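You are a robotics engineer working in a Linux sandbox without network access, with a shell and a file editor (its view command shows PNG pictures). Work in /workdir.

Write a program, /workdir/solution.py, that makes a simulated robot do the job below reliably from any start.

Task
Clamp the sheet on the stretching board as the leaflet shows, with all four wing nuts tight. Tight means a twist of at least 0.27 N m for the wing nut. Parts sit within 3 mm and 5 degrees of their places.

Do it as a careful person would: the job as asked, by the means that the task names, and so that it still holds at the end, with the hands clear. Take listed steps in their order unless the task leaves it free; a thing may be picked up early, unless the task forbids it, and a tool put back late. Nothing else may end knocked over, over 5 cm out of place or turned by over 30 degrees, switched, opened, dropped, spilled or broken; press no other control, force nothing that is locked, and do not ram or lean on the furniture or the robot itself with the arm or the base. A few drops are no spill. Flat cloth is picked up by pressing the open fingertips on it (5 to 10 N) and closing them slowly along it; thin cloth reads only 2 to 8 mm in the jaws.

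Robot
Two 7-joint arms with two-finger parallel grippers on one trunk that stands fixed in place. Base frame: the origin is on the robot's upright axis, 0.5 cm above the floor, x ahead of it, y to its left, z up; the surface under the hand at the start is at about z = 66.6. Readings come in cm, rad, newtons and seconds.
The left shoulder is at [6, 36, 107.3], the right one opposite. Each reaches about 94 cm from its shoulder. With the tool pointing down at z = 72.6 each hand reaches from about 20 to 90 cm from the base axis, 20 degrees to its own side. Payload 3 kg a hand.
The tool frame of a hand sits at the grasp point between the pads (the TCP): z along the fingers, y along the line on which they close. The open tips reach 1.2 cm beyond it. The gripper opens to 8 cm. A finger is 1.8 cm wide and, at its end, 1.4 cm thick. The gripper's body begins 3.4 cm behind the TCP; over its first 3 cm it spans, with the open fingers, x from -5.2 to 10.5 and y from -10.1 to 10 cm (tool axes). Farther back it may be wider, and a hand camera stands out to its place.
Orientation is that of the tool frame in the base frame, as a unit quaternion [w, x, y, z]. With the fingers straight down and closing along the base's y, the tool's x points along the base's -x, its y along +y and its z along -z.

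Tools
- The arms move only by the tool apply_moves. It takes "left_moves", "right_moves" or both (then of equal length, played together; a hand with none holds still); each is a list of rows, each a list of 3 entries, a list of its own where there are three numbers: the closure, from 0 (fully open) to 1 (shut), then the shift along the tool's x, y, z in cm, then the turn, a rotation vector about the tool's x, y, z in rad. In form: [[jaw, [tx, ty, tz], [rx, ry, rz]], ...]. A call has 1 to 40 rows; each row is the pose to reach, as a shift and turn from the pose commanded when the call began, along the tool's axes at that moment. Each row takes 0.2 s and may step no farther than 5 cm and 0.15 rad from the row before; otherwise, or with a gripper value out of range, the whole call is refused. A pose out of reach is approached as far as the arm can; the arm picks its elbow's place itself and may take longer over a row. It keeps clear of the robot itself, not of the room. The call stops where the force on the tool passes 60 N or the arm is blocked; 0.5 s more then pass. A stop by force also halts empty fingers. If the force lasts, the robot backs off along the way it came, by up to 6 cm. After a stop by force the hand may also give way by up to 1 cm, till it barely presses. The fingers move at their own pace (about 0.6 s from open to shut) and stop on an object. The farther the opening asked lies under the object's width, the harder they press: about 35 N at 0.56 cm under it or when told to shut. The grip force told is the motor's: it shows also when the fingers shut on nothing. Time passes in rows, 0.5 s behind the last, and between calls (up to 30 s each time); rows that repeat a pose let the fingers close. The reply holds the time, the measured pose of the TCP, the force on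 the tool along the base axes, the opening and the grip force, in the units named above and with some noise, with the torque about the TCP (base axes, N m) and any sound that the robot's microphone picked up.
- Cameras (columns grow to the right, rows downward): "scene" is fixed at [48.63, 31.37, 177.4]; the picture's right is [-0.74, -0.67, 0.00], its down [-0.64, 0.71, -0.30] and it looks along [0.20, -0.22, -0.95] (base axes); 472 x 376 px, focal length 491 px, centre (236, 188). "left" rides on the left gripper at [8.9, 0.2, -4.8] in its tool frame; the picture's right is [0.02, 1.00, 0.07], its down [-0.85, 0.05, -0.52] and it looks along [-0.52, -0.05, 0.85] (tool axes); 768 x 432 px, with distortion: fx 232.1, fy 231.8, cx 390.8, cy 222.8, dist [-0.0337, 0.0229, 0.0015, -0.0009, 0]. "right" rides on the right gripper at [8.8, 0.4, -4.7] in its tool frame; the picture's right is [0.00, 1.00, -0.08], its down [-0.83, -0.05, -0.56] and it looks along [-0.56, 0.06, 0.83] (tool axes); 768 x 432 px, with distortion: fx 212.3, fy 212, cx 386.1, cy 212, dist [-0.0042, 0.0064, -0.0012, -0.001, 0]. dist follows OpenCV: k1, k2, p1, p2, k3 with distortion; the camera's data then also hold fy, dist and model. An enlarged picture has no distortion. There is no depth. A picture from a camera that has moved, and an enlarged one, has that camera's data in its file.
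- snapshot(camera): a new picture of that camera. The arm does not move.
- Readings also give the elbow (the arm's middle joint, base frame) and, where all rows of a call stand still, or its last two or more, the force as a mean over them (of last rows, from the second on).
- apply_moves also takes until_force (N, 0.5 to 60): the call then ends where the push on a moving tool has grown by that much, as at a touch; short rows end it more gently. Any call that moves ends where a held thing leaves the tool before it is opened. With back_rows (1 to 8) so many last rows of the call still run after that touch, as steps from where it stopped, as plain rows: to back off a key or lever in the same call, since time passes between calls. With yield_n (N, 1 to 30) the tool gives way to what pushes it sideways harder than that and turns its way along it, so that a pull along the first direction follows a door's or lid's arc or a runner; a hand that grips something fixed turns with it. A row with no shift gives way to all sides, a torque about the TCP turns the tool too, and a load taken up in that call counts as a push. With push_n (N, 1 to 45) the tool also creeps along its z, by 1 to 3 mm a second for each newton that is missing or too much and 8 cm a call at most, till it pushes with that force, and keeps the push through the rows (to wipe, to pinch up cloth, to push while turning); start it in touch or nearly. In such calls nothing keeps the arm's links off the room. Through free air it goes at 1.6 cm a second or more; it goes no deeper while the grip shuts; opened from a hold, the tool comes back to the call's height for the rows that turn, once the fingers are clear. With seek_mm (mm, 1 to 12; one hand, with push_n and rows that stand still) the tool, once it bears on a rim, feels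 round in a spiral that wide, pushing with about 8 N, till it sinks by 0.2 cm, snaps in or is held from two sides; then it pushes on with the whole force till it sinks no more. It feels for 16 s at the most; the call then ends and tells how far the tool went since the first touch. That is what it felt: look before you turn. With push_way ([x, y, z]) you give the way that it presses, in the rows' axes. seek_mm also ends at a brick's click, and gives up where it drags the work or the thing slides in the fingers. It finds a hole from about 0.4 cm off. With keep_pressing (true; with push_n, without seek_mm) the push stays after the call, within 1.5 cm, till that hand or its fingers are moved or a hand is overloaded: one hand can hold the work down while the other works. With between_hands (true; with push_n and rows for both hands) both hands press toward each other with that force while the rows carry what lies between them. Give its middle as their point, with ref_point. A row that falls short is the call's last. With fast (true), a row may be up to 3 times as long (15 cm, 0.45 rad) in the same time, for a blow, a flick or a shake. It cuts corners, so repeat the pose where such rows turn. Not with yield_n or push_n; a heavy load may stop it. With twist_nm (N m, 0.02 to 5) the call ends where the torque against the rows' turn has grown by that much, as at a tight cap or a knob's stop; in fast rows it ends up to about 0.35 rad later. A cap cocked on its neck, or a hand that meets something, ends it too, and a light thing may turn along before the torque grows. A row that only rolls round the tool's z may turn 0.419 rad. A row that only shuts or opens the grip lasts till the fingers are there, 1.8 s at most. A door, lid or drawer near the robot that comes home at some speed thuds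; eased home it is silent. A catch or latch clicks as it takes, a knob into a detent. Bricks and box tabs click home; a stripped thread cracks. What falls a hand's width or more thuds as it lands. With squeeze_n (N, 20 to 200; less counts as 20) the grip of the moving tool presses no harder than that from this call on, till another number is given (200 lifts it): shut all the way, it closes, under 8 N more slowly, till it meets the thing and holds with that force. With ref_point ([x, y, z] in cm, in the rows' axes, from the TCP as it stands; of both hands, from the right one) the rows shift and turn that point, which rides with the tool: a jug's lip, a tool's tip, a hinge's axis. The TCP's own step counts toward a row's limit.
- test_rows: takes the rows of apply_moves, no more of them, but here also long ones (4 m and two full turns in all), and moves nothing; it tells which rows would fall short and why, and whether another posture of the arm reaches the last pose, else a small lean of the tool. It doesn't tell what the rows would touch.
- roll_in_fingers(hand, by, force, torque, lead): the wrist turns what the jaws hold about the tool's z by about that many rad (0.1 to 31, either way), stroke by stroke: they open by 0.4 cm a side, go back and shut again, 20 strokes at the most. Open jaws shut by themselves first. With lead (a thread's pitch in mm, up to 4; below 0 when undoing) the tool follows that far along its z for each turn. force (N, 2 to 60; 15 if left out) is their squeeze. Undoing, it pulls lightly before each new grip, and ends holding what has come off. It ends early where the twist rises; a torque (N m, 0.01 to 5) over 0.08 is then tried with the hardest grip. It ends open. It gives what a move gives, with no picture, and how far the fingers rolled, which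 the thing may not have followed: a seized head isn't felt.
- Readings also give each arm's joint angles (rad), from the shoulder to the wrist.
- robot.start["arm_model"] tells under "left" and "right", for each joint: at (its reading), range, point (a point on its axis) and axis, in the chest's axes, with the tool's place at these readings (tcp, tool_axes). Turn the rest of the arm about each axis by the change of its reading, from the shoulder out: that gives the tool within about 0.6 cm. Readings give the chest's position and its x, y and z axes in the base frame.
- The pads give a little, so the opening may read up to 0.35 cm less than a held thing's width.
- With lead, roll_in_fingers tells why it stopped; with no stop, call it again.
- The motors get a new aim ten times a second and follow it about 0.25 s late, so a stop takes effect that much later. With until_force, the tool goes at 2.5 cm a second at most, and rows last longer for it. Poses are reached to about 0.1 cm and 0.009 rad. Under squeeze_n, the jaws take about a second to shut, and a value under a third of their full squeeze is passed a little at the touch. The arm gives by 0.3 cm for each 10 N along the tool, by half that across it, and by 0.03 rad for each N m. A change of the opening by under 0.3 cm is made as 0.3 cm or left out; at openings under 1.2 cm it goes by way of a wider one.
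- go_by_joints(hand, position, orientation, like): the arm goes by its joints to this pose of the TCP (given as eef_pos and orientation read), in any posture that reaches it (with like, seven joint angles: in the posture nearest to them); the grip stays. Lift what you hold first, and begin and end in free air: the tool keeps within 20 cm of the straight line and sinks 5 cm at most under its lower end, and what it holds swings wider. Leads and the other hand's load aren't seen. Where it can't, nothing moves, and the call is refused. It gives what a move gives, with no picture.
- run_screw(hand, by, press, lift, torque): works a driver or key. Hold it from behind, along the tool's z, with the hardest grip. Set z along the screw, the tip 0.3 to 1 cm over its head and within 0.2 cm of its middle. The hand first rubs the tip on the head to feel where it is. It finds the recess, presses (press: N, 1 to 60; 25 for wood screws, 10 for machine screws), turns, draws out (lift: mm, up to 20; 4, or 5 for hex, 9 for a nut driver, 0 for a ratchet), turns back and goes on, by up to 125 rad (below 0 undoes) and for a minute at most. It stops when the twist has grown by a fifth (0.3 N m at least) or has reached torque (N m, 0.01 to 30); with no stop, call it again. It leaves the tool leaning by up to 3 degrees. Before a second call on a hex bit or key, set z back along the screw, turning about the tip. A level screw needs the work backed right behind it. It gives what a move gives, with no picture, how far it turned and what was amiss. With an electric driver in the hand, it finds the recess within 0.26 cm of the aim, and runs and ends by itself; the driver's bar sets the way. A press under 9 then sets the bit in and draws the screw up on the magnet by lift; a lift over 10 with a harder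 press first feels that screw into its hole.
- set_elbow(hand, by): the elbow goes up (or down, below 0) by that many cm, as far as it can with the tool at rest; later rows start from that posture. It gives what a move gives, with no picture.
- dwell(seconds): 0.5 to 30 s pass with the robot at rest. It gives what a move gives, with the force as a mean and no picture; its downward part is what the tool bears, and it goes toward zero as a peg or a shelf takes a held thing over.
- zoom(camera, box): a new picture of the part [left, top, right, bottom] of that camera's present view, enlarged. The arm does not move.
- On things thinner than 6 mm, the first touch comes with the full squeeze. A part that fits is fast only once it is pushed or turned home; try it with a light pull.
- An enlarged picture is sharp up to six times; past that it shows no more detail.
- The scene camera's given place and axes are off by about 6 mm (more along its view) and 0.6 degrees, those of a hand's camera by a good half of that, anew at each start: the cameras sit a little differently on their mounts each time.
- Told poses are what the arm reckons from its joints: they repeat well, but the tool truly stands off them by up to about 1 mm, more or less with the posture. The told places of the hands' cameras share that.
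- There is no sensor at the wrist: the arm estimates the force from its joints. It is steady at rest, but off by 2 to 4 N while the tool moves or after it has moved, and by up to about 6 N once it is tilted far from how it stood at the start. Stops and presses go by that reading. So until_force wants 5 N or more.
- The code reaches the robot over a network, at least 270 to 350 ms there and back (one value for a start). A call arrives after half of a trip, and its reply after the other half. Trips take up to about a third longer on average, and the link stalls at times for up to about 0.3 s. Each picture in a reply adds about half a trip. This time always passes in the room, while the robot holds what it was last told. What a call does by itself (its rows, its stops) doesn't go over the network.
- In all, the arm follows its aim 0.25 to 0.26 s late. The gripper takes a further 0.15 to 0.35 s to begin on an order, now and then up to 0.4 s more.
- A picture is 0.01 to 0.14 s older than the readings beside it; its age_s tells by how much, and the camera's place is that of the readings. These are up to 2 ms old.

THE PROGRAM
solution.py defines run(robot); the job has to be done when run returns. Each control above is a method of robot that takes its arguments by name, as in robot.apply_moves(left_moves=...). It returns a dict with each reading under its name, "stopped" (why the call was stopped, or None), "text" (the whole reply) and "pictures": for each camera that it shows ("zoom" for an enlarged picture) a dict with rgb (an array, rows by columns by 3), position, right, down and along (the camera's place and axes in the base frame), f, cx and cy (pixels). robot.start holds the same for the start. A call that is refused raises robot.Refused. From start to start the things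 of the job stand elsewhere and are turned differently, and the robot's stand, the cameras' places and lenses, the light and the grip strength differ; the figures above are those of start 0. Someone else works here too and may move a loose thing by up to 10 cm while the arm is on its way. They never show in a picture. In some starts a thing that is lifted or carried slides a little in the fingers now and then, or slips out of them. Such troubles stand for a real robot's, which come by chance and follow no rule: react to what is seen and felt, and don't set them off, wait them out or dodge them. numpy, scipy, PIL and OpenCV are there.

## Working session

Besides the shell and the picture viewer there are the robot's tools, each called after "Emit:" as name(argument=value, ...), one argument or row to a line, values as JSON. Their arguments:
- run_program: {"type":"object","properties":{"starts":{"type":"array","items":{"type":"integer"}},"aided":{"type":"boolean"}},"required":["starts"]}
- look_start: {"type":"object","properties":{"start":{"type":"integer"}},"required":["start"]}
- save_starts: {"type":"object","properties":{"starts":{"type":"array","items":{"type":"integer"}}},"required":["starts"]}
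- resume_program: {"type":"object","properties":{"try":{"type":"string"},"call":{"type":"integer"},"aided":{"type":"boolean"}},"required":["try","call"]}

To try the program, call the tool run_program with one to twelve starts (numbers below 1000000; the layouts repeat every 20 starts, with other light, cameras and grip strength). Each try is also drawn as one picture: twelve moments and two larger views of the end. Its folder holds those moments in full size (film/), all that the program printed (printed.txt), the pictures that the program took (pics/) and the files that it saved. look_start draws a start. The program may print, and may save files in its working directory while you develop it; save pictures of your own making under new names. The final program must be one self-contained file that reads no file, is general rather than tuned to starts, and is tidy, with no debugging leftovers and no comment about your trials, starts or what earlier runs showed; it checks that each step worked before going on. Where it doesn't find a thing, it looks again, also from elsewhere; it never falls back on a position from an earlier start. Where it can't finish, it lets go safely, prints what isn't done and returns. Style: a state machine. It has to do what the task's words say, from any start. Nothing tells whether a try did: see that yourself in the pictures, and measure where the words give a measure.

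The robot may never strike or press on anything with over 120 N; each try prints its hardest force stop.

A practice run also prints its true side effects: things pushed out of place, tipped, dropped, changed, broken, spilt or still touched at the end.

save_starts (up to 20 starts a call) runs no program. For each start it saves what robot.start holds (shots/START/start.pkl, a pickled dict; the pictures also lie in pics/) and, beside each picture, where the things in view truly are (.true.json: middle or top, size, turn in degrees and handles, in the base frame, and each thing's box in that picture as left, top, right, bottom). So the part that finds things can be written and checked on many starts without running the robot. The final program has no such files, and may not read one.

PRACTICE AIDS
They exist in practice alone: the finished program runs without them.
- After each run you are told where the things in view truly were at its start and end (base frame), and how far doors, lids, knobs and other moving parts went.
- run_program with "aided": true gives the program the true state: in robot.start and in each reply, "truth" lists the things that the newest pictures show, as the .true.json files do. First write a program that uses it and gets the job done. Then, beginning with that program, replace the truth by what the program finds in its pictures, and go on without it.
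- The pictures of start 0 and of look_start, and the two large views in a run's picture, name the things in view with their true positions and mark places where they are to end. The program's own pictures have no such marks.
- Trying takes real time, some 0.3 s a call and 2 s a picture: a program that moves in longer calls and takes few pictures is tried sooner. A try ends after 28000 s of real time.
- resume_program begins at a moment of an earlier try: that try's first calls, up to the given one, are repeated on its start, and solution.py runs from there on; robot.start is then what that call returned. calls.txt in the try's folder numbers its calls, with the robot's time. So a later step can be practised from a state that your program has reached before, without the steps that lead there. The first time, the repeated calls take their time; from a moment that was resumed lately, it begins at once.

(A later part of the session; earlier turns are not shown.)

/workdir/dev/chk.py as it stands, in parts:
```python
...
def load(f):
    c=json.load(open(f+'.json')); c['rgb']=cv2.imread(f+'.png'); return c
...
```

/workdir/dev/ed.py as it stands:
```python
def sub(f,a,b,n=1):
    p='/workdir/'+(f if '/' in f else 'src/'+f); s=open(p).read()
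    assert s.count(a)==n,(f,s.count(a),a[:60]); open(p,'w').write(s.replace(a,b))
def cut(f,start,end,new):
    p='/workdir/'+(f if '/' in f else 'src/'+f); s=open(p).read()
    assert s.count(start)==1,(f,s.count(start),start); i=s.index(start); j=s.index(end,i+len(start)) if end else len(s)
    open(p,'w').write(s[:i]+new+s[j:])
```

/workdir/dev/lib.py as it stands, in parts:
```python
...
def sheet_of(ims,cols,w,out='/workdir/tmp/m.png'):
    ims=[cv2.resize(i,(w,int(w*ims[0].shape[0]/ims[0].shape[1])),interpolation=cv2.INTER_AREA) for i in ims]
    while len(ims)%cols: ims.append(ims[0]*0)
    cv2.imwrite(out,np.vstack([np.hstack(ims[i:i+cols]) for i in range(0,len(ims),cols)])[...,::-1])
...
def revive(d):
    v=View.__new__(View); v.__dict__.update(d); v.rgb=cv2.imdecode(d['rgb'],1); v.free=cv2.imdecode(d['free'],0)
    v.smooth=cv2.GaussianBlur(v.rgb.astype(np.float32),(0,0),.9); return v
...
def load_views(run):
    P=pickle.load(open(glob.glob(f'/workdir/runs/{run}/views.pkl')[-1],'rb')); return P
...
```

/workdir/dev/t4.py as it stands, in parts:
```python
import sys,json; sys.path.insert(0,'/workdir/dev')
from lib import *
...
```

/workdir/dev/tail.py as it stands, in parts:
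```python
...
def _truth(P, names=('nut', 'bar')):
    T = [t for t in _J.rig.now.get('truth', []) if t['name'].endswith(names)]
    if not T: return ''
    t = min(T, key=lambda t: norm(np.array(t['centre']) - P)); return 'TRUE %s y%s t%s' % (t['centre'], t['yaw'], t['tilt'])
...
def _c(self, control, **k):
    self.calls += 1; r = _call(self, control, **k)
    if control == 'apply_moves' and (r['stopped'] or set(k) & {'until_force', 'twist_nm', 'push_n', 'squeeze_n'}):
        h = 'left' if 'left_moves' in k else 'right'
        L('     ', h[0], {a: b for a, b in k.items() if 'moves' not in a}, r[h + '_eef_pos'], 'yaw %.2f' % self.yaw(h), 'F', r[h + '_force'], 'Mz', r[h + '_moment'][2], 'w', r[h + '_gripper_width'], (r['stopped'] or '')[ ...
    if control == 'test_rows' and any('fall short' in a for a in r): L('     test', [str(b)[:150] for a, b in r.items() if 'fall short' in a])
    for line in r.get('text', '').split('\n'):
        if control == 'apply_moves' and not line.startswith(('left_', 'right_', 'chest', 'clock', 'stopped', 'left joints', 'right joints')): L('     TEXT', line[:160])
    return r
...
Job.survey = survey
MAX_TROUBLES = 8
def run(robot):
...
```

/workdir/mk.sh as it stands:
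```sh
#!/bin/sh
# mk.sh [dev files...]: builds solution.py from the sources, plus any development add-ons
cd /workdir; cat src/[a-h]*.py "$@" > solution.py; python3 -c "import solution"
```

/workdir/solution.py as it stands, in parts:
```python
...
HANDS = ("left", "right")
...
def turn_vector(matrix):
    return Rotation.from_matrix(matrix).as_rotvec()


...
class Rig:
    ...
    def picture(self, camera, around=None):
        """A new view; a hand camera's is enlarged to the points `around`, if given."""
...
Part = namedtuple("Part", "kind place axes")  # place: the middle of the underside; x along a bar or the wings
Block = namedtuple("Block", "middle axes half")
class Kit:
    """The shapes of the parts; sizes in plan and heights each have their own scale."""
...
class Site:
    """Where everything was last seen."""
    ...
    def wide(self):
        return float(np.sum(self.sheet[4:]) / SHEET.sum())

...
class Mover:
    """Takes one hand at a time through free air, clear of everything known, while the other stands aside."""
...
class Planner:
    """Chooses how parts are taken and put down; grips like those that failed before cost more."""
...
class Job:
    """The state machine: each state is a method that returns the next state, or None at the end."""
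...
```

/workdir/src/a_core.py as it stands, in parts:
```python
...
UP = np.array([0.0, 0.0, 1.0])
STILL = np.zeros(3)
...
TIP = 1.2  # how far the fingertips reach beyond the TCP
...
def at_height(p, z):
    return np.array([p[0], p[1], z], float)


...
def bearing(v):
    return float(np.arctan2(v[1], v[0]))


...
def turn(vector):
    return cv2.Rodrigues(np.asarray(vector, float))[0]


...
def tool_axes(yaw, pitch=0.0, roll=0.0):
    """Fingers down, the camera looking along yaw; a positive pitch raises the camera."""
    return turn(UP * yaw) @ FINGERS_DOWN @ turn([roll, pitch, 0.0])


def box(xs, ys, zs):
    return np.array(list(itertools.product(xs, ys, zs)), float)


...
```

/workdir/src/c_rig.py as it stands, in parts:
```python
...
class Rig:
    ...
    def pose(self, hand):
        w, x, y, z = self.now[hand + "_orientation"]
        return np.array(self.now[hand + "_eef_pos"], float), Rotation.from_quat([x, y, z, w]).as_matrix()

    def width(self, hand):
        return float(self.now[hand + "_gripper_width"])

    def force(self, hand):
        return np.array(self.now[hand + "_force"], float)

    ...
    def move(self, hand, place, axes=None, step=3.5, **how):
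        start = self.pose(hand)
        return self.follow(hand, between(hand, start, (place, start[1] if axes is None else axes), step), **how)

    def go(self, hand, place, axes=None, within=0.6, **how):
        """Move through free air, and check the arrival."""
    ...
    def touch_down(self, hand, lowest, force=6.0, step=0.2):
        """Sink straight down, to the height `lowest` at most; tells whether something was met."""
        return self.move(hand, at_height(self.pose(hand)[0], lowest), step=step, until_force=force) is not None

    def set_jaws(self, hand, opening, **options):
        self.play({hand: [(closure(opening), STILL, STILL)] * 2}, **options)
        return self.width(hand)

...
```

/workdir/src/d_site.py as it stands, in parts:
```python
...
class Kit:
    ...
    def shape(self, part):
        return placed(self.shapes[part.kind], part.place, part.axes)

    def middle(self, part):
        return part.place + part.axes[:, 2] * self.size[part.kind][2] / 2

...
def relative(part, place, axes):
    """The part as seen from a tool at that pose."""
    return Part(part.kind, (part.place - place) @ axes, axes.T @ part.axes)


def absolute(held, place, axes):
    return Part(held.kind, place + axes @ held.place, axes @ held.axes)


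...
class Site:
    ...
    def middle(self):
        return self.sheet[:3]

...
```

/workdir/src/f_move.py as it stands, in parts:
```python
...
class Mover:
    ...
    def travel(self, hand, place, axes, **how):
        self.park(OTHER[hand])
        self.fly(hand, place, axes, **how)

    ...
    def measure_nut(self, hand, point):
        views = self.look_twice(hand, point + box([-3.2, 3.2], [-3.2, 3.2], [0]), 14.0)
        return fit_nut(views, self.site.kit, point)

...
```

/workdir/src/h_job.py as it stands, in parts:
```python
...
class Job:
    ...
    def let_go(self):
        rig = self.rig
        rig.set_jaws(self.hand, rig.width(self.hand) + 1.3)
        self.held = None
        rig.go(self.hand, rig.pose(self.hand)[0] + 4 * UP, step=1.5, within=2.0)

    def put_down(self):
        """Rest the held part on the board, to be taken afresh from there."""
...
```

Emit:
run_program(
  starts=[107,112,118,101],
  aided=true,
)

```text
start 107: the program ran to its end; ended at 886 s after 480 calls; force stops 0; side effects: none; picture: runs/017_start107/film.png
truly, at the start (base frame, cm): stretching board middle [50.7, 5.9, 66.4], turned 83.0 degrees; short clamp bar middle [47.2, 31.6, 65.7], turned -177.0 degrees; long clamp bar middle [48.2, 25.7, 65.7], turned 4.0 degrees; short clamp bar middle [43.1, -27.8, 65.7], turned -167.0 degrees; long clamp bar middle [44.0, -21.8, 65.7], turned -173.0 degrees; wing nut middle [61.2, 31.1, 65.7], turned 81.0 degrees; wing nut middle [46.3, 37.4, 65.7], turned -169.0 degrees; wing nut middle [56.6, -28.1, 65.7], turned -26.0 degrees; wing nut middle [49.3, -38.9, 65.2], turned 26.0 degrees; clamp bar tray middle [49.3, 31.8, 65.1], turned -90.0 degrees; wing nut tray middle [44.2, -26.1, 65.1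], turned -83.0 degrees; stretcher leaflet middle [78.0, 4.7, 76.1], turned -105.0 degrees
truly, at the end (base frame, cm): stretching board middle [50.6, 5.9, 66.4], turned 82.0 degrees; short clamp bar middle [52.2, 17.6, 66.8], turned 172.0 degrees; long clamp bar middle [42.4, 7.0, 67.1], turned -98.0 degrees; short clamp bar middle [49.0, -5.7, 66.8], turned 172.0 degrees; long clamp bar middle [58.9, 4.9, 66.8], turned -98.0 degrees; wing nut middle [61.2, 30.9, 65.7], turned 81.0 degrees; wing nut middle [46.2, 37.4, 65.7], turned -169.0 degrees; wing nut middle [50.8, 6.4, 66.8], turned -48.0 degrees; wing nut middle [49.3, -38.9, 65.2], turned 26.0 degrees; clamp bar tray middle [49.3, 31.8, 65.1], turned -90.0 degrees; wing nut tray middle [44.2, -26.1, 65.1], turned -83.0 degrees; sample pan tin middle [48.3, -69.6, 66.4], turned -18.0 degrees; teal mailer left inner wall middle [48.8, -77.7, 65.7], turned to -0.0 degrees (shut 90.0, open 0.0)
truly, parts that move: teal mailer left inner wall turns from 90 (shut) to 0 (open) degrees: -0 at the start, -0 to -0 on the way, -0 at the end
plan_nut: there is no way to take hold of a wing nut
plan_nut: there is no way to take hold of a wing nut
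plan_nut: there is no way to take hold of a wing nut
plan_nut: there is no way to take hold of a wing nut
plan_nut: stopped in row 14 (left hand): the arm was blocked (forearm on something outside); the commanded pose is now the measured one
plan_nut: stopped in row 11 (left hand): the arm was blocked; the commanded pose is now the measured one
plan_nut: stopped in row 11 (left hand): the arm was blocked (forearm on something outside); the commanded pose is now the measured one
plan_nut: stopped in row 10 (left hand): the arm was blocked (forearm on something outside); the commanded pose is now the measured one
plan_nut: stopped in row 9 (left hand): the arm was blocked (forearm on something outside); the commanded pose is now the measured one
Not done: 0 bars are not in place and 4 wing nuts are not tight.

start 112: the program ran to its end; ended at 3705 s after 1988 calls; force stops 0; side effects: none; picture: runs/017_start112/film.png
truly, at the start (base frame, cm): stretching board middle [45.7, 6.4, 86.0], turned 87.0 degrees; short clamp bar middle [51.8, 38.8, 84.9], turned -176.0 degrees; long clamp bar middle [51.9, 31.1, 84.9], turned 9.0 degrees; short clamp bar middle [43.7, -25.4, 84.9], turned 163.0 degrees; long clamp bar middle [44.7, -15.0, 84.9], turned -1.0 degrees; wing nut middle [52.8, 44.8, 84.8], turned 93.0 degrees; wing nut middle [66.2, 45.8, 84.8], turned -101.0 degrees; wing nut middle [57.9, -31.5, 84.8], turned 89.0 degrees; clamp bar tray middle [52.7, 37.4, 84.1], turned -85.0 degrees; stretcher leaflet middle [81.7, 0.7, 98.5], turned -98.0 degrees; wing nut tray middle [45.1, -23.3, 84.1], turned -93.0 degrees
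truly, at the end (base frame, cm): stretching board middle [45.6, 6.4, 86.0], turned 87.0 degrees; short clamp bar middle [46.2, 20.4, 86.5], turned 177.0 degrees; long clamp bar middle [35.7, 7.0, 86.5], turned -93.0 degrees; short clamp bar middle [44.9, -7.4, 86.5], turned 177.0 degrees; long clamp bar middle [55.5, 5.9, 86.6], turned 87.0 degrees; wing nut middle [47.6, 12.3, 86.4], turned -46.0 degrees; wing nut middle [47.6, 1.4, 86.4], turned -130.0 degrees; wing nut middle [45.2, 6.3, 86.4], turned -44.0 degrees; wing nut middle [54.8, -8.0, 88.5], turned -149.0 degrees; clamp bar tray middle [52.7, 37.4, 84.1], turned -85.0 degrees; wing nut tray middle [45.1, -23.3, 84.1], turned -93.0 degrees; sample pan tin middle [46.8, -75.2, 85.4], turned -11.0 degrees
plan_nut: there is no way to take hold of a wing nut
plan_nut: there is no way to take hold of a wing nut
plan_nut: there is no way to take hold of a wing nut
plan_nut: there is no way to take hold of a wing nut
plan_nut: there is no way to take hold of a wing nut
plan_nut: there is no way to take hold of a wing nut
plan_nut: no wing nut is where one was seen
plan_nut: stopped in row 3 (left hand): the held thing left the tool; the commanded pose is now the measured one
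plan_nut: stopped in row 3 (left hand): the held thing left the tool; the commanded pose is now the measured one
Not done: 0 bars are not in place and 3 wing nuts are not tight.

start 118: the program ran to its end; ended at 4851 s after 2438 calls; force stops 0; side effects: none; picture: runs/017_start118/film.png
truly, at the start (base frame, cm): stretching board middle [53.7, -7.0, 80.5], turned 79.0 degrees; short clamp bar middle [54.8, 22.7, 79.5], turned -11.0 degrees; long clamp bar middle [50.1, 16.3, 79.5], turned -11.0 degrees; short clamp bar middle [56.9, -37.1, 79.5], turned 3.0 degrees; long clamp bar middle [58.1, -30.9, 79.5], turned -177.0 degrees; wing nut middle [49.8, 38.3, 78.7], turned 40.0 degrees; wing nut middle [57.4, 38.2, 78.7], turned -68.0 degrees; wing nut middle [69.6, -42.3, 79.4], turned -84.0 degrees; wing nut middle [63.8, -40.4, 79.4], turned 177.0 degrees; wing nut tray middle [55.9, -36.1, 78.7], turned -86.0 degrees; clamp bar tray middle [52.9, 22.9, 78.7], turned -101.0 degrees; stretcher leaflet middle [83.7, -1.7, 92.7], turned -89.0 degrees
truly, at the end (base frame, cm): stretching board middle [53.6, -7.0, 80.5], turned 80.0 degrees; short clamp bar middle [55.8, 5.6, 81.0], turned -10.0 degrees; long clamp bar middle [44.6, -5.4, 81.0], turned -100.0 degrees; short clamp bar middle [51.3, -19.6, 81.0], turned -10.0 degrees; long clamp bar middle [62.5, -8.6, 81.0], turned -100.0 degrees; wing nut middle [49.8, 38.3, 78.7], turned 40.0 degrees; wing nut middle [64.8, 4.0, 82.8], turned 3.0 degrees; wing nut middle [69.6, -42.1, 79.3], turned -84.0 degrees; wing nut middle [53.5, -7.2, 80.8], turned -60.0 degrees; wing nut tray middle [55.9, -36.1, 78.7], turned -86.0 degrees; clamp bar tray middle [52.9, 22.9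, 78.7], turned -101.0 degrees
plan_nut: there is no way to take hold of a wing nut
plan_nut: there is no way to take hold of a wing nut
plan_nut: there is no way to take hold of a wing nut
plan_nut: there is no way to take hold of a wing nut
plan_nut: there is no way to take hold of a wing nut
Not done: 0 bars are not in place and 3 wing nuts are not tight.

start 101: the program ran to its end; ended at 4793 s after 2383 calls; force stops 0; side effects: none; picture: runs/017_start101/film.png
truly, at the start (base frame, cm): stretching board middle [45.5, 16.4, 71.2], turned -172.0 degrees; short clamp bar middle [43.5, 43.3, 70.4], turned -152.0 degrees; long clamp bar middle [47.3, 38.6, 70.4], turned -163.0 degrees; short clamp bar middle [49.3, -10.3, 70.4], turned 154.0 degrees; long clamp bar middle [49.7, -3.2, 70.4], turned 167.0 degrees; wing nut middle [31.1, 51.0, 69.8], turned -71.0 degrees; wing nut middle [34.1, 53.8, 69.8], turned 70.0 degrees; wing nut middle [40.7, -22.9, 69.8], turned -142.0 degrees; wing nut middle [57.7, 2.3, 69.8], turned -23.0 degrees; stretcher leaflet middle [72.9, 19.6, 81.1], turned -82.0 degrees; wing nut tray middle [50.0, -9.1, 69.7], turned -100.0 degrees; clamp bar tray middle [44.2, 42.9, 69.7], turned -65.0 degrees
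truly, at the end (base frame, cm): stretching board middle [46.0, 16.4, 71.2], turned -169.0 degrees; short clamp bar middle [57.8, 18.7, 71.6], turned 101.0 degrees; long clamp bar middle [44.4, 24.8, 71.6], turned -169.0 degrees; short clamp bar middle [34.2, 14.2, 71.6], turned -79.0 degrees; long clamp bar middle [47.6, 8.0, 71.7], turned 11.0 degrees; wing nut middle [45.5, 16.4, 71.6], turned -121.0 degrees; wing nut middle [32.4, 53.8, 70.0], turned 127.0 degrees; wing nut middle [40.7, -22.9, 69.8], turned -142.0 degrees; wing nut middle [59.5, 10.2, 73.2], turned 2.0 degrees; clamp bar tray middle [44.2, 42.9, 69.7], turned -65.0 degrees; sample pan tin middle [55.5, -48.0, 68.5], turned -47.0 degrees; teal mailer left inner wall middle [60.1, -62.6, 66.5], turned to -0.0 degrees (shut 90.0, open 0.0); teal mailer left wall top middle [60.5, -65.5, 66.5], turned to -0.0 degrees (shut 90.0, open 0.0); teal mailer left front ear middle [53.9, -70.4, 66.5], turned to -0.0 degrees (shut 90.0, open 0.0); teal mailer left outer wall middle [61.0, -68.4, 66.5], turned to -0.0 degrees (shut 90.0, open 0.0); wing nut tray middle [50.0, -9.1, 69.7], turned -100.0 degrees
truly, parts that move: teal mailer left inner wall turns from 90 (shut) to 0 (open) degrees: -0 at the start, -0 to -0 on the way, -0 at the end; teal mailer left wall top turns from 90 (shut) to 0 (open) degrees: -0 at the start, -0 to -0 on the way, -0 at the end; teal mailer left front ear turns from 90 (shut) to 0 (open) degrees: -0 at the start, -0 to -0 on the way, -0 at the end; teal mailer left outer wall turns from 90 (shut) to 0 (open) degrees: -0 at the start, -0 to -0 on the way, -0 at the end
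fetch_bar: the long part is no longer where it was seen
Not done: 0 bars are not in place and 3 wing nuts are not tight.
```

```bash
cd /workdir; grep -n -A28 -m1 "choose -> plan_nut" runs/017_start101/log.txt | cut -d- -f2- | cut -c1-200; echo; grep "measure_nut" runs/017_start118/log.txt | head -14 | cut -c1-200
```

```text
> plan_nut q35 [[0.8, 0.0], [0.0, 0.0]]
 437.6 #214    measure_nut -> nut[58.13  3.16 69.91] x[ 0.92 -0.4  -0.  ] z[-0.4  -0.92 -0.03] TRUE [57.7, 2.3, 69.8] y-23.0 t90
 437.6 #215    nut_grasp -> grasp left [57.52  1.76 70.72] yaw 1.16 pitch -0.27 open 4.7 cost 0.52 
 444.6 #217    fit in take shift [-0.04 -0.05  0.04] turn [-0.01  0.   -0.  ] sup [1.] TRUE [57.7, 2.3, 69.8] y-23.0 t90
 449.2 #219       l {'until_force': 8} [57.59, 1.79, 70.72] yaw 1.17 F [-1.2, -1.5, 1.0] Mz 0.13 w 4.68 
 451.6 #220       l {'squeeze_n': 25} [57.58, 1.78, 70.74] yaw 1.17 F [-1.2, -1.6, 1.3] Mz 0.11 w 3.3 
 453.0 #221  plan_nut -> put_down q35 [[-0.4, 0.1], [0.0, 0.0]]
 453.0 #222    put_down -> ([45.94 16.77 73.  ], yaw 0.79 pitch 0.80) 
 461.6 #225       l {'until_force': 6.0} [45.97, 16.83, 72.96] yaw 0.78 F [1.9, 2.3, 1.2] Mz -0.02 w 3.3 stopped in row 9 (left hand): the force on the tool changed by as much as was as
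 464.4 #227  put_down -> choose q35 [[0.1, 0.7], [0.0, 0.0]]
 464.4 #227  choose -> plan_nut q35 [[0.1, 0.7], [0.0, 0.0]]
 471.9 #231    measure_nut -> nut[46.26 17.2  70.99] x[-0.65  0.76  0.01] z[ 0.   -0.01  1.  ] TRUE [46.3, 17.2, 71.8] y-49.0 t0
 471.9 #232    nut_grasp -> grasp left [46.26 17.19 72.73] yaw 0.71 pitch 0.00 open 4.7 cost -0.15 
 477.0 #234    fit_board -> ([45.58 16.45  0.15], 1.00) TRUE [45.5, 16.4, 71.2] y-172.0 t0
 484.5 #238    measure_stud -> [58.65  9.7  73.38] off [-0.09 -0.04  0.02] kz 1.031
 490.9 #240    fit in take shift [ 0.   -0.04  0.01] turn [-0. -0.  0.] sup [1.] TRUE [46.3, 17.2, 71.8] y-49.0 t0
 495.6 #242       l {'until_force': 8} [46.32, 17.13, 72.74] yaw 0.71 F [0.5, -0.8, 0.1] Mz -0.06 w 4.7 
 497.0 #243       l {'squeeze_n': 200} [46.31, 17.13, 72.75] yaw 0.71 F [0.3, -0.9, -0.1] Mz -0.04 w 3.3 
 498.5 #244  plan_nut -> start_nut q35 [[-0.1, 0.3], [0.0, 0.0]]
 501.5 #246    fit in start_nut shift [ 0.02 -0.07  0.01] turn [ 0.01 -0.03 -0.04] sup [0.93] TRUE [58.6, 9.7, 75.7] y-35.0 t0
 513.2 #248       l {'push_n': 8, 'seek_mm': 4} [58.82, 10.66, 74.66] yaw 0.96 F [-9.8, 4.3, 11.3] Mz 0.09 w 3.3 
 513.2 #248      TEXT the left tool went since the first touch: [0.14, 0.91, -0.02]
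 516.2 #249       l {'push_n': 6, 'twist_nm': 0.45} [58.83, 10.61, 74.61] yaw -2.18 F [-5.8, 2.0, 6.3] Mz -0.05 w 3.3 
 519.3 #251  start_nut -> tighten q35 [[0.4, -0.5], [0.0, 0.0]]
 527.2 #255    measure_nut -> nut[58.81 10.68 72.83] x[-0.82  0.57  0.01] z[ 0.01 -0.01  1.  ] TRUE [58.8, 10.6, 73.7] y145.0 t0
 533.5 #258       l {'until_force': 8} [58.82, 10.7, 74.0] yaw -0.61 F [-0.4, -0.8, -0.4] Mz -0.02 w 4.51 
 535.6 #259       l {'squeeze_n': 200} [58.82, 10.71, 74.01] yaw -0.61 F [-0.7, -0.6, -0.1] Mz -0.02 w 1.26 
 537.8 #260       l {'twist_nm': 0.65} [58.84, 10.66, 73.98] yaw -2.32 F [-0.2, 1.0, -0.1] Mz 0.13 w 1.26 
 545.4 #262       l {'twist_nm': 0.65} [58.72, 10.66, 73.98] yaw -2.33 F [-3.4, -1.8, 1.3] Mz -0.01 w 1.26 

 367.1 #178    measure_nut -> nut[ 63.5 -41.5  79.5] x[-0.97  0.04 -0.25] z[ 0.05  1.   -0.02] TRUE [63.6, -40.4, 79.3] y177.0 t90
 409.8 #196    measure_nut -> nut[54.58 -6.49 80.99] x[ 0.53 -0.79 -0.3 ] z[-0.83 -0.55  0.  ] TRUE [53.7, -7.1, 80.8] y-56.0 t90
 471.2 #236    measure_nut -> nut[54.59 -6.5  80.99] x[ 0.53 -0.8  -0.3 ] z[-0.83 -0.55  0.  ] TRUE [53.7, -7.1, 80.8] y-56.0 t90
 531.4 #276    measure_nut -> nut[54.61 -6.5  80.97] x[ 0.53 -0.8  -0.29] z[-0.83 -0.55  0.  ] TRUE [53.7, -7.1, 80.8] y-56.0 t90
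 590.5 #316    measure_nut -> nut[58.33 38.6  78.93] x[ 0.37 -0.93 -0.  ] z[-0.93 -0.37  0.  ] TRUE [57.4, 38.2, 78.7] y-68.0 t90
 626.0 #333    measure_nut -> nut[ 54.87 -12.85  80.32] x[ 0.87 -0.49 -0.01] z[ 0.01 -0.    1.  ] TRUE [54.9, -12.9, 81.2] y-29.0 t0
 682.7 #357    measure_nut -> nut[64.82  4.03 82.55] x[-0.7   0.71  0.01] z[-0.   -0.01  1.  ] TRUE [64.8, 4.0, 83.4] y-45.0 t0
 805.6 #393    measure_nut -> nut[64.72  4.08 81.96] x[ 1.    0.05 -0.01] z[0.01 0.   1.  ] TRUE [64.8, 4.0, 82.8] y2.0 t0
 820.3 #398    measure_nut -> nut[ 70.67 -42.05  79.44] x[ 0.09 -0.95  0.3 ] z[-1.   -0.1   0.01] TRUE [69.6, -42.1, 79.3] y-84.0 t90
 875.1 #424    measure_nut -> nut[ 70.67 -42.04  79.47] x[ 0.09 -0.95  0.31] z[-1.  -0.1  0. ] TRUE [69.6, -42.1, 79.3] y-84.0 t90
 930.1 #450    measure_nut -> nut[54.48 -6.49 80.89] x[ 0.54 -0.79 -0.3 ] z[-0.82 -0.57  0.02] TRUE [53.6, -7.1, 80.8] y-56.0 t90
 963.9 #467    measure_nut -> nut[54.48 -6.59 80.86] x[ 0.49 -0.82 -0.29] z[-0.85 -0.52  0.02] TRUE [53.6, -7.1, 80.8] y-59.0 t90
 997.5 #484    measure_nut -> nut[54.43 -6.66 80.84] x[ 0.47 -0.83 -0.29] z[-0.87 -0.5   0.02] TRUE [53.5, -7.2, 80.8] y-61.0 t90
1030.9 #501    measure_nut -> nut[54.47 -6.54 80.84] x[ 0.52 -0.8  -0.3 ] z[-0.84 -0.55  0.01] TRUE [53.6, -7.1, 80.8] y-57.0 t90
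```

```bash
cd /workdir && awk '$1>545 && $1<900' runs/017_start101/log.txt | grep -v "until_force\|choose\|-> put_down\|fit in take" | cut -c1-190 | sed 's/stopped in row/sir/; s/q35.*//' | head -40;  grep -A22 -m1 "start_nut -> tighten" runs/017_start118/log.txt | tail -9 | cut -c1-170;  grep -B9 -m1 "tighten -> " runs/017_start112/log.txt | cut -c1-170; grep -h -A1 "seek_mm" runs/017_start*/log.txt | cut -c1-170
```

```text
 545.4 #262       l {'twist_nm': 0.65} [58.72, 10.66, 73.98] yaw -2.33 F [-3.4, -1.8, 1.3] Mz -0.01 w 1.26 
 553.9 #264       l {'twist_nm': 0.65} [58.79, 10.69, 73.95] yaw -2.32 F [-0.7, 0.2, 0.3] Mz 0.05 w 1.26 
 561.8 #266       l {'twist_nm': 0.65} [58.73, 10.66, 74.08] yaw -2.33 F [-3.5, 0.2, 0.2] Mz -0.05 w 1.26 
 570.7 #268       l {'twist_nm': 0.65} [58.73, 10.62, 74.11] yaw -2.33 F [-4.5, 1.0, 3.9] Mz -0.15 w 1.23 
 579.1 #270       l {'twist_nm': 0.65} [58.79, 10.63, 73.96] yaw -2.32 F [-0.6, 0.4, -0.9] Mz -0.03 w 1.26 
 586.9 #272       l {'twist_nm': 0.65} [58.71, 10.65, 74.01] yaw -2.33 F [-3.6, 1.2, 2.6] Mz -0.1 w 1.23 
 594.8 #274       l {'twist_nm': 0.65} [58.76, 10.61, 73.96] yaw -2.32 F [-0.7, 0.6, 0.2] Mz 0.2 w 1.23 
 602.6 #276       l {'twist_nm': 0.65} [58.76, 10.61, 73.95] yaw -2.32 F [-1.2, 0.1, -0.7] Mz -0.04 w 1.23 
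 610.4 #278       l {'twist_nm': 0.65} [58.72, 10.63, 74.0] yaw -2.33 F [-3.9, -0.1, 0.7] Mz -0.03 w 1.23 
 618.6 #280       l {'twist_nm': 0.65} [58.77, 10.66, 73.95] yaw -2.32 F [-2.7, -0.8, -0.6] Mz -0.04 w 1.23 
 625.5 #282       l {'twist_nm': 0.65} [58.79, 10.64, 74.01] yaw -0.35 F [-0.6, 2.2, 0.2] Mz -0.24 w 1.15 sir 6 (left hand): the torque grew by the amount asked; the commanded
 626.7 #283       l {'twist_nm': 0.65} [58.79, 10.64, 74.01] yaw -0.40 F [-0.3, 0.5, -0.1] Mz -0.05 w 1.15 sir 3 (left hand): the torque grew by the amount asked; the commanded
 634.9 #289    measure_nut -> nut[58.76 10.68 72.35] x[ 1.   -0.01 -0.01] z[ 0.01 -0.01  1.  ] TRUE [58.8, 10.6, 73.2] y0.0 t0
 643.2 #293    measure_nut -> nut[31.92 51.29 69.94] x[ 0.33 -0.94 -0.04] z[-0.94 -0.33  0.01] TRUE [31.1, 51.0, 69.8] y-71.0 t90
 643.2 #294    nut_grasp -> grasp left [31.08 51.   70.55] yaw 1.91 pitch 0.00 open 3.1 cost 1.18 
 656.7 #299       l {'squeeze_n': 25} [31.11, 50.95, 70.51] yaw 1.91 F [-1.8, -0.7, 1.8] Mz -0.26 w 1.62 
 658.2 #301    put_down -> ([45.57 16.4  72.22], yaw 1.05 pitch 0.00) 
 678.0 #310    measure_nut -> nut[46.11 15.82 71.67] x[-0.52 -0.79 -0.31] z[-0.83  0.55  0.  ] TRUE [45.3, 16.3, 71.6] y-124.0 t90
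 678.0 #311    nut_grasp -> grasp left [45.37 16.32 72.28] yaw 0.99 pitch 0.00 open 3.1 cost 1.18 
 693.0 #316       l {'squeeze_n': 25} [45.41, 16.32, 72.28] yaw 0.99 F [-0.8, 0.9, 2.0] Mz 0.05 w 1.62 
 694.6 #318    put_down -> ([45.63 16.46 72.26], yaw 1.05 pitch 0.00) 
 711.2 #327    measure_nut -> nut[46.37 15.99 71.63] x[-0.48 -0.82 -0.3 ] z[-0.86  0.5   0.02] TRUE [45.6, 16.4, 71.6] y-120.0 t90
 711.2 #328    nut_grasp -> grasp left [45.6  16.44 72.25] yaw 1.04 pitch 0.00 open 3.1 cost 1.19 
 726.7 #333       l {'squeeze_n': 25} [45.62, 16.46, 72.25] yaw 1.04 F [0.1, 0.6, 0.9] Mz 0.08 w 1.62 
 728.3 #335    put_down -> ([45.61 16.47 72.26], yaw 1.05 pitch 0.00) 
 745.2 #344    measure_nut -> nut[46.31 15.99 71.63] x[-0.49 -0.82 -0.3 ] z[-0.86  0.51  0.02] TRUE [45.5, 16.4, 71.6] y-121.0 t90
 745.2 #345    nut_grasp -> grasp left [45.55 16.44 72.24] yaw 1.03 pitch 0.00 open 3.1 cost 1.19 
 760.9 #350       l {'squeeze_n': 25} [45.61, 16.48, 72.29] yaw 1.03 F [-0.2, 1.0, 1.3] Mz 0.01 w 1.65 
 762.3 #352    put_down -> ([45.66 16.49 72.31], yaw 1.05 pitch 0.00) 
 778.6 #361    measure_nut -> nut[46.34 15.96 71.64] x[-0.48 -0.82 -0.3 ] z[-0.86  0.5   0.01] TRUE [45.5, 16.4, 71.6] y-121.0 t90
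 778.6 #362    nut_grasp -> grasp left [45.57 16.41 72.25] yaw 1.04 pitch 0.00 open 3.1 cost 1.19 
 794.2 #367       l {'squeeze_n': 25} [45.58, 16.42, 72.33] yaw 1.04 F [-0.6, 1.4, 1.2] Mz -0.04 w 1.65 
 795.5 #369    put_down -> ([45.6  16.46 72.34], yaw 1.05 pitch 0.00) 
 812.1 #378    measure_nut -> nut[46.31 16.04 71.59] x[-0.49 -0.82 -0.3 ] z[-0.86  0.5   0.02] TRUE [45.5, 16.5, 71.6] y-121.0 t90
 812.1 #379    nut_grasp -> grasp left [45.54 16.49 72.21] yaw 1.04 pitch 0.00 open 3.1 cost 1.19 
 827.7 #384       l {'squeeze_n': 25} [45.56, 16.51, 72.2] yaw 1.03 F [0.2, 0.7, 1.4] Mz 0.15 w 1.65 
 829.8 #386    put_down -> ([45.61 16.47 72.25], yaw 1.05 pitch 0.00) 
 846.2 #395    measure_nut -> nut[46.27 16.02 71.64] x[-0.48 -0.82 -0.31] z[-0.86  0.5   0.01] TRUE [45.5, 16.5, 71.6] y-121.0 t90
 846.2 #396    nut_grasp -> grasp left [45.5  16.46 72.26] yaw 1.04 pitch 0.00 open 3.1 cost 1.19 
 861.8 #401       l {'squeeze_n': 25} [45.52, 16.46, 72.23] yaw 1.04 F [-1.6, 1.1, 0.4] Mz -0.03 w 1.65 
 780.5 #382       l {'twist_nm': 0.65} [64.84, 4.1, 83.31] yaw -2.37 F [1.8, -0.9, -1.6] Mz -0.12 w 1.33 
 789.0 #384       l {'twist_nm': 0.65} [64.86, 4.09, 83.46] yaw -2.37 F [2.2, -1.0, 2.0] Mz -0.07 w 1.33 
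 795.9 #386       l {'twist_nm': 0.65} [64.87, 4.02, 83.47] yaw -0.30 F [1.3, -1.4, 1.2] Mz -0.49 w 1.25 stopped in row 5 (left hand): the torque grew by the amount asked
 797.3 #387       l {'twist_nm': 0.65} [64.88, 4.02, 83.47] yaw -0.39 F [0.5, -1.5, 0.9] Mz -0.53 w 1.25 stopped in row 3 (left hand): the torque grew by the amount asked
 805.6 #393    measure_nut -> nut[64.72  4.08 81.96] x[ 1.    0.05 -0.01] z[0.01 0.   1.  ] TRUE [64.8, 4.0, 82.8] y2.0 t0
 805.6 #393  tighten -> choose q35 [[-0.0, 0.0], [0.4, 0.2]]
 805.6 #393  choose -> plan_nut q35 [[-0.0, 0.0], [0.4, 0.2]]
 820.3 #398    measure_nut -> nut[ 70.67 -42.05  79.44] x[ 0.09 -0.95  0.3 ] z[-1.   -0.1   0.01] TRUE [69.6, -42.1, 79.3] y-84.0 t90
 820.3 #398    nut_grasp -> None 
1231.3 #611       r {'twist_nm': 0.65} [54.75, -7.95, 89.02] yaw 0.09 F [-0.4, 2.3, 0.2] Mz -0.02 w 1.41 stopped in row 11 (right hand): the torque grew by the amount ask
1231.3 #611      TEXT head pan, tilt: [-0.07, 0.899]
1232.7 #612       r {'twist_nm': 0.65} [54.75, -7.96, 89.02] yaw 0.01 F [1.1, 3.4, -1.2] Mz 0.08 w 1.41 stopped in row 3 (right hand): the torque grew by the amount asked
1232.7 #612      TEXT head pan, tilt: [-0.07, 0.899]
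1234.2 #613      TEXT head pan, tilt: [-0.07, 0.899]
1235.7 #614      TEXT head pan, tilt: [-0.07, 0.899]
1238.7 #615      TEXT head pan, tilt: [-0.07, 0.899]
1241.8 #617      TEXT head pan, tilt: [-0.07, 0.899]
1241.8 #618    measure_nut -> nut[54.72 -7.96 87.43] x[ 0.88  0.47 -0.01] z[ 0.01 -0.01  1.  ] TRUE [54.8, -8.0, 88.5] y-152.0 t0
1241.8 #618  tighten -> choose q35 [[-0.6, -0.4], [-0.8, 0.3]]
 513.2 #248       l {'push_n': 8, 'seek_mm': 4} [58.82, 10.66, 74.66] yaw 0.96 F [-9.8, 4.3, 11.3] Mz 0.09 w 3.3 
 513.2 #248      TEXT the left tool went since the first touch: [0.14, 0.91, -0.02]
--
1105.6 #575       r {'push_n': 8, 'seek_mm': 4} [54.78, -8.0, 90.3] yaw 2.39 F [-1.6, -0.6, 1.0] Mz -0.12 w 3.85 stopped in row 4 (right hand): it sank and bears again, o
1105.6 #575      TEXT the right tool went since the first touch: [-0.03, -0.1, 0.0]
--
 666.4 #350       l {'push_n': 8, 'seek_mm': 4} [64.94, 3.98, 84.62] yaw 0.78 F [-1.1, -1.6, 1.2] Mz -0.2 w 3.51 stopped in row 4 (left hand): it sank and bears again, or
 666.4 #350      TEXT the left tool went since the first touch: [-0.1, 0.06, 0.0]
```

```bash
cd /workdir && cat > /tmp/e.py <<'EOF'
import sys; sys.path.insert(0,'/workdir/dev')
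from ed import *
sub('dev/tail.py',"'right joints'))","'right joints', 'head pan'))")
cut('dev/tail.py','MAX_TROUBLES = 8','','''MAX_TROUBLES = 8; _LIMIT = 2000; _STATES = {}; _RESUME = None
_ch = Job.choose
def choose(self):
    s, r = self.site, self.rig
    if r.now['clock'] - r.robot.start['clock'] > _LIMIT: print('DEV LIMIT'); return None
    _STATES[r.calls] = pickle.dumps(dict(high=s.kit.high, screens={k: tuple(b) for k, b in s.screens.items()}, loose=[tuple(p) for p in s.loose], parked=self.mover.parked,
        site={k: v for k, v in vars(s).items() if k not in ('kit', 'screens', 'loose')}, rig={k: getattr(r, k) for k in ('fix', 'mounts', 'jaw', 'calls')},
        job={k: getattr(self, k) for k in ('surveys', 'room', 'board_home', 'stud_heights', 'hand')}))
    return _ch(self)
Job.choose = choose
def _restore():
    d = pickle.loads(_RESUME); J = _J; s = J.site = Site(d['site']['sheet']); vars(s).update(d['site']); s.kit = Kit(s.wide(), d['high'])
    s.screens = {k: Block(*b) for k, b in d['screens'].items()}; s.loose = [Part(*p) for p in d['loose']]; vars(J.rig).update(d['rig']); vars(J).update(d['job'])
    J.mover = Mover(J.rig, s); J.planner = Planner(J.mover); J.mover.parked = d['parked']
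    for h in HANDS: J.rig.picture(h)
    return (lambda: experiment(J)) if 'experiment' in globals() else J.choose
def run(robot):
    global _F, _J
    if _RESUME: robot.start.update(robot.dwell(seconds=0.5))
    _F = open('log.txt', 'w'); _J = Job(robot)
    if _RESUME: _J.find_board = _restore
    try: _J.run()
    finally: pickle.dump(_PICS, open('views.pkl', 'wb')); pickle.dump(_STATES, open('states.pkl', 'wb'))
''')
EOF
python3 /tmp/e.py
cat > dev/res.sh <<'EOF'
#!/bin/sh
# res.sh RUN CALL [experiment.py]: builds a solution.py that resumes at a saved state
cd /workdir; python3 -c "
import pickle,sys
S=pickle.load(open('runs/$1/states.pkl','rb'))
if $2 not in S: sys.exit(str(list(S)))
print('_RESUME =',repr(S[$2]))" > tmp/state.py && ./mk.sh dev/tail.py tmp/state.py $3
EOF
chmod +x dev/res.sh
grep "choose" runs/017_start101/log.txt | sed -n 8,10p | cut -c1-60
cat > /tmp/v.py <<'EOF'
import sys; sys.path.insert(0,'/workdir/dev')
from lib import *
P=[p for p in load_views('017_start101') if p['call']<=310]; fix={'scene':np.zeros(6)}
for p in P:
    v=p['view']; fix[p['camera']]=np.r_[v['told_axes'].T@(v['place']-v['told_place']),turn_vector(v['told_axes'].T@v['axes'])]
d=dict(high=p['high'],screens={},loose=[],parked={'right'},site=dict(sheet=p['sheet'],seated=p['seated']),rig=dict(fix=fix),job=dict(hand='left',stud_heights=[2.4]))
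open('tmp/state.py','w').write('_RESUME = %r\n'%pickle.dumps(d))
ims=[]
for p in P[-2:]+[p for p in P if p['by'][-1]=='start_nut']+[p for p in P if p['by'][-1]=='calibrate'][:1]: ims.append(revive(p['view']).rgb)
sheet_of(ims,4,450)
EOF
python3 /tmp/v.py; du -sh runs
```

```text
 299.1 #144  choose -> fetch_bar q35 [[-0.5, -0.2], [0.5, -0
 365.8 #178  survey -> choose q35 [[-0.0, -0.0], [0.5, -0.1]
 365.8 #179  choose -> fetch_bar q35 [[-0.0, -0.0], [0.5, -0
1.6G	runs
```

View /workdir/tmp/m.png

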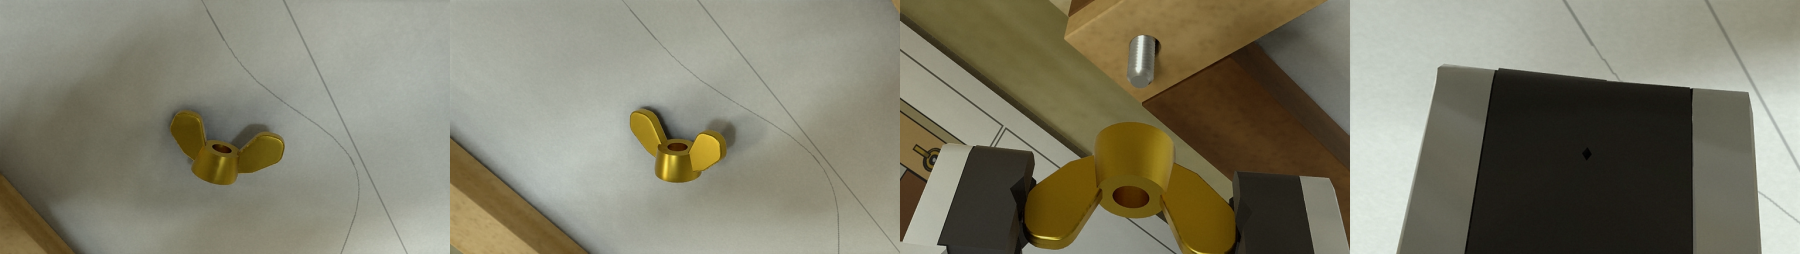

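```bash
cd /workdir && cat > tmp/x.py <<'EOF'
def experiment(J):
    rig, site, mv, h = J.rig, J.site, J.mover, 'left'; kit = site.kit
    B = turn(UP * site.sheet[3]); z0 = site.sheet[2]
    for p in (0, -0.15, -0.3, 0.4, 0.75):
        ax = tool_axes(site.ahead, p); P = site.middle + turn(UP * site.ahead) @ ([6, 3.2, 0] if p <= 0 else [-6, 0, 0]); e = TIP * np.cos(p) + .9 * abs(np.sin(p))
        mv.travel(h, P + UP * (e + .6), ax, opening=3.5, hold=2); rig.touch_down(h, z0 + e - .8, step=.05); z = rig.pose(h)[0][2]; print('pitch', p, 'touch', round(z - z0 - e, 2), rig.force(h)); rig.go(h, P + 5 * UP)
    pt = site.middle + 0.7 * UP
    for p, xo in ((-0.27, 0.45), (-0.15, 0.3), (-0.35, 0.55), (-0.27, 0.0), (-0.2, 0.45)):
        nut = mv.measure_nut(h, pt)
        if nut.axes[2, 2] > .9:
            ax = min((tool_axes(bearing(nut.axes[:, 0]) + s * np.pi / 2, 0.75) for s in (1, -1)), key=lambda a: a[0, 0]); P = nut.place + UP * 1.25 * kit.high - ax @ [-0.4, 0, .8]
            mv.travel(h, P + 2 * UP, ax, opening=4.6); rig.touch_down(h, P[2]); rig.set_jaws(h, 0, squeeze_n=25); held = relative(nut, *rig.pose(h)); rig.go(h, P + 3 * UP)
            ax = tool_axes(site.ahead, -0.33, 0.15); part = absolute(held, STILL, ax); P = at_height(site.middle, z0 + .45 - np.vstack(kit.shape(part))[:, 2].min())
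            rig.go(h, P + 3 * UP, ax); rig.touch_down(h, P[2]); J.let_go(); pt = site.middle + .7 * UP; nut = mv.measure_nut(h, pt)
        ax = tool_axes(bearing(-nut.axes[:, 2]), p); aim = nut.place + nut.axes[:, 2] * 1.2 * kit.high
        depth = TIP + ((0.9 - xo) * abs(np.sin(p)) + z0 - aim[2]) / np.cos(p); P = aim - ax @ [xo, 0, depth]
        mv.travel(h, P + 1 * UP, ax, opening=4.6, hold=2); rig.touch_down(h, P[2] - .5, step=.1); dz = rig.pose(h)[0][2] - P[2]
        w = rig.set_jaws(h, 0, squeeze_n=25); J.held = relative(nut, *rig.pose(h)); st = rig.move(h, P + 3 * UP, step=1.0, hold=2)
        rig.picture(h, P + 3 * UP + box([-2.5, 2.5], [-2.5, 2.5], [-1.5, 0])); t1 = _truth(P, 'nut'); w2 = rig.width(h)
        site.loose = []; J.put_down(); pt = kit.middle(site.loose[0]); site.loose = []; rig.picture(h)
        print(p, xo, 'roll %.2f dz %.2f' % (nut.axes[2, 0], dz), w, w2, st, t1, '->', _truth(pt, 'nut'))
EOF
./mk.sh dev/tail.py tmp/state.py tmp/x.py
```

```text
(no output)
```

Emit:
resume_program(
  try="017_start101",
  call=310,
  aided=true,
)

```text
start 101: the program ran to its end; ended at 913 s after 113 calls; force stops 0; side effects: none; picture: runs/018_start101/film.png
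truly, at the start (base frame, cm): stretching board middle [45.5, 16.4, 71.2], turned -172.0 degrees; short clamp bar middle [43.5, 43.3, 70.4], turned -152.0 degrees; long clamp bar middle [47.3, 38.6, 70.4], turned -163.0 degrees; short clamp bar middle [49.3, -10.3, 70.4], turned 154.0 degrees; long clamp bar middle [49.7, -3.2, 70.4], turned 167.0 degrees; wing nut middle [31.1, 51.0, 69.8], turned -71.0 degrees; wing nut middle [34.1, 53.8, 69.8], turned 70.0 degrees; wing nut middle [40.7, -22.9, 69.8], turned -142.0 degrees; wing nut middle [57.7, 2.3, 69.8], turned -23.0 degrees; stretcher leaflet middle [72.9, 19.6, 81.1], turned -82.0 degrees; wing nut tray middle [50.0, -9.1, 69.7], turned -100.0 degrees; clamp bar tray middle [44.2, 42.9, 69.7], turned -65.0 degrees
truly, at the end (base frame, cm): stretching board middle [45.3, 16.8, 71.2], turned -169.0 degrees; short clamp bar middle [57.1, 19.1, 71.6], turned 101.0 degrees; long clamp bar middle [43.7, 25.2, 71.6], turned -169.0 degrees; short clamp bar middle [33.5, 14.5, 71.6], turned -79.0 degrees; long clamp bar middle [46.9, 8.4, 71.7], turned 11.0 degrees; wing nut middle [45.6, 16.5, 71.5], turned -121.0 degrees; wing nut middle [32.4, 53.8, 70.0], turned 127.0 degrees; wing nut middle [40.7, -22.9, 69.8], turned -142.0 degrees; wing nut middle [58.8, 10.6, 73.2], turned 0.0 degrees; clamp bar tray middle [44.2, 42.9, 69.7], turned -65.0 degrees; sample pan tin middle [55.5, -48.0, 68.5], turned -47.0 degrees; teal mailer left inner wall middle [60.1, -62.6, 66.5], turned to -0.0 degrees (shut 90.0, open 0.0); teal mailer left wall top middle [60.5, -65.5, 66.5], turned to -0.0 degrees (shut 90.0, open 0.0); teal mailer left front ear middle [53.9, -70.4, 66.5], turned to -0.0 degrees (shut 90.0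, open 0.0); teal mailer left outer wall middle [61.0, -68.4, 66.5], turned to -0.0 degrees (shut 90.0, open 0.0); wing nut tray middle [50.0, -9.1, 69.7], turned -100.0 degrees
truly, parts that move: teal mailer left inner wall turns from 90 (shut) to 0 (open) degrees: -0 at the start, -0 to -0 on the way, -0 at the end; teal mailer left outer wall turns from 90 (shut) to 0 (open) degrees: -0 at the start, -0 to -0 on the way, -0 at the end; teal mailer left wall top turns from 90 (shut) to 0 (open) degrees: -0 at the start, -0 to -0 on the way, -0 at the end; teal mailer left front ear turns from 90 (shut) to 0 (open) degrees: -0 at the start, -0 to -0 on the way, -0 at the end
pitch 0 touch 0.01 [-0.5 -0.5  0.7]
pitch -0.15 touch 0.01 [-1.3 -1.1  0.3]
pitch -0.3 touch 0.02 [-2.  -1.6 -1. ]
pitch 0.4 touch -0.02 [0.7 1.1 2.3]
pitch 0.75 touch -0.02 [1.8 1.3 3. ]
-0.27 0.45 roll -0.29 dz -0.01 3.22 3.22 None TRUE [45.4, 16.3, 74.6] y-124.0 t90 -> TRUE [46.2, 17.0, 71.8] y-61.0 t0
-0.15 0.3 roll -0.03 dz 0.03 3.3 3.3 None TRUE [45.7, 16.3, 74.5] y-94.0 t121 -> TRUE [45.5, 16.5, 71.5] y-120.0 t121
-0.35 0.55 roll -0.03 dz -0.03 3.3 3.3 None TRUE [45.4, 16.6, 74.5] y-121.0 t121 -> TRUE [45.4, 16.6, 71.5] y-123.0 t121
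-0.27 0.0 roll -0.01 dz -0.02 3.3 3.3 None TRUE [45.4, 16.7, 74.5] y-123.0 t121 -> TRUE [45.3, 16.5, 71.5] y-121.0 t121
-0.2 0.45 roll -0.02 dz 0.01 3.3 3.3 None TRUE [45.3, 16.5, 74.5] y-121.0 t121 -> TRUE [45.6, 16.5, 71.5] y-121.0 t121
Not done: 0 bars are not in place and 4 wing nuts are not tight.
```

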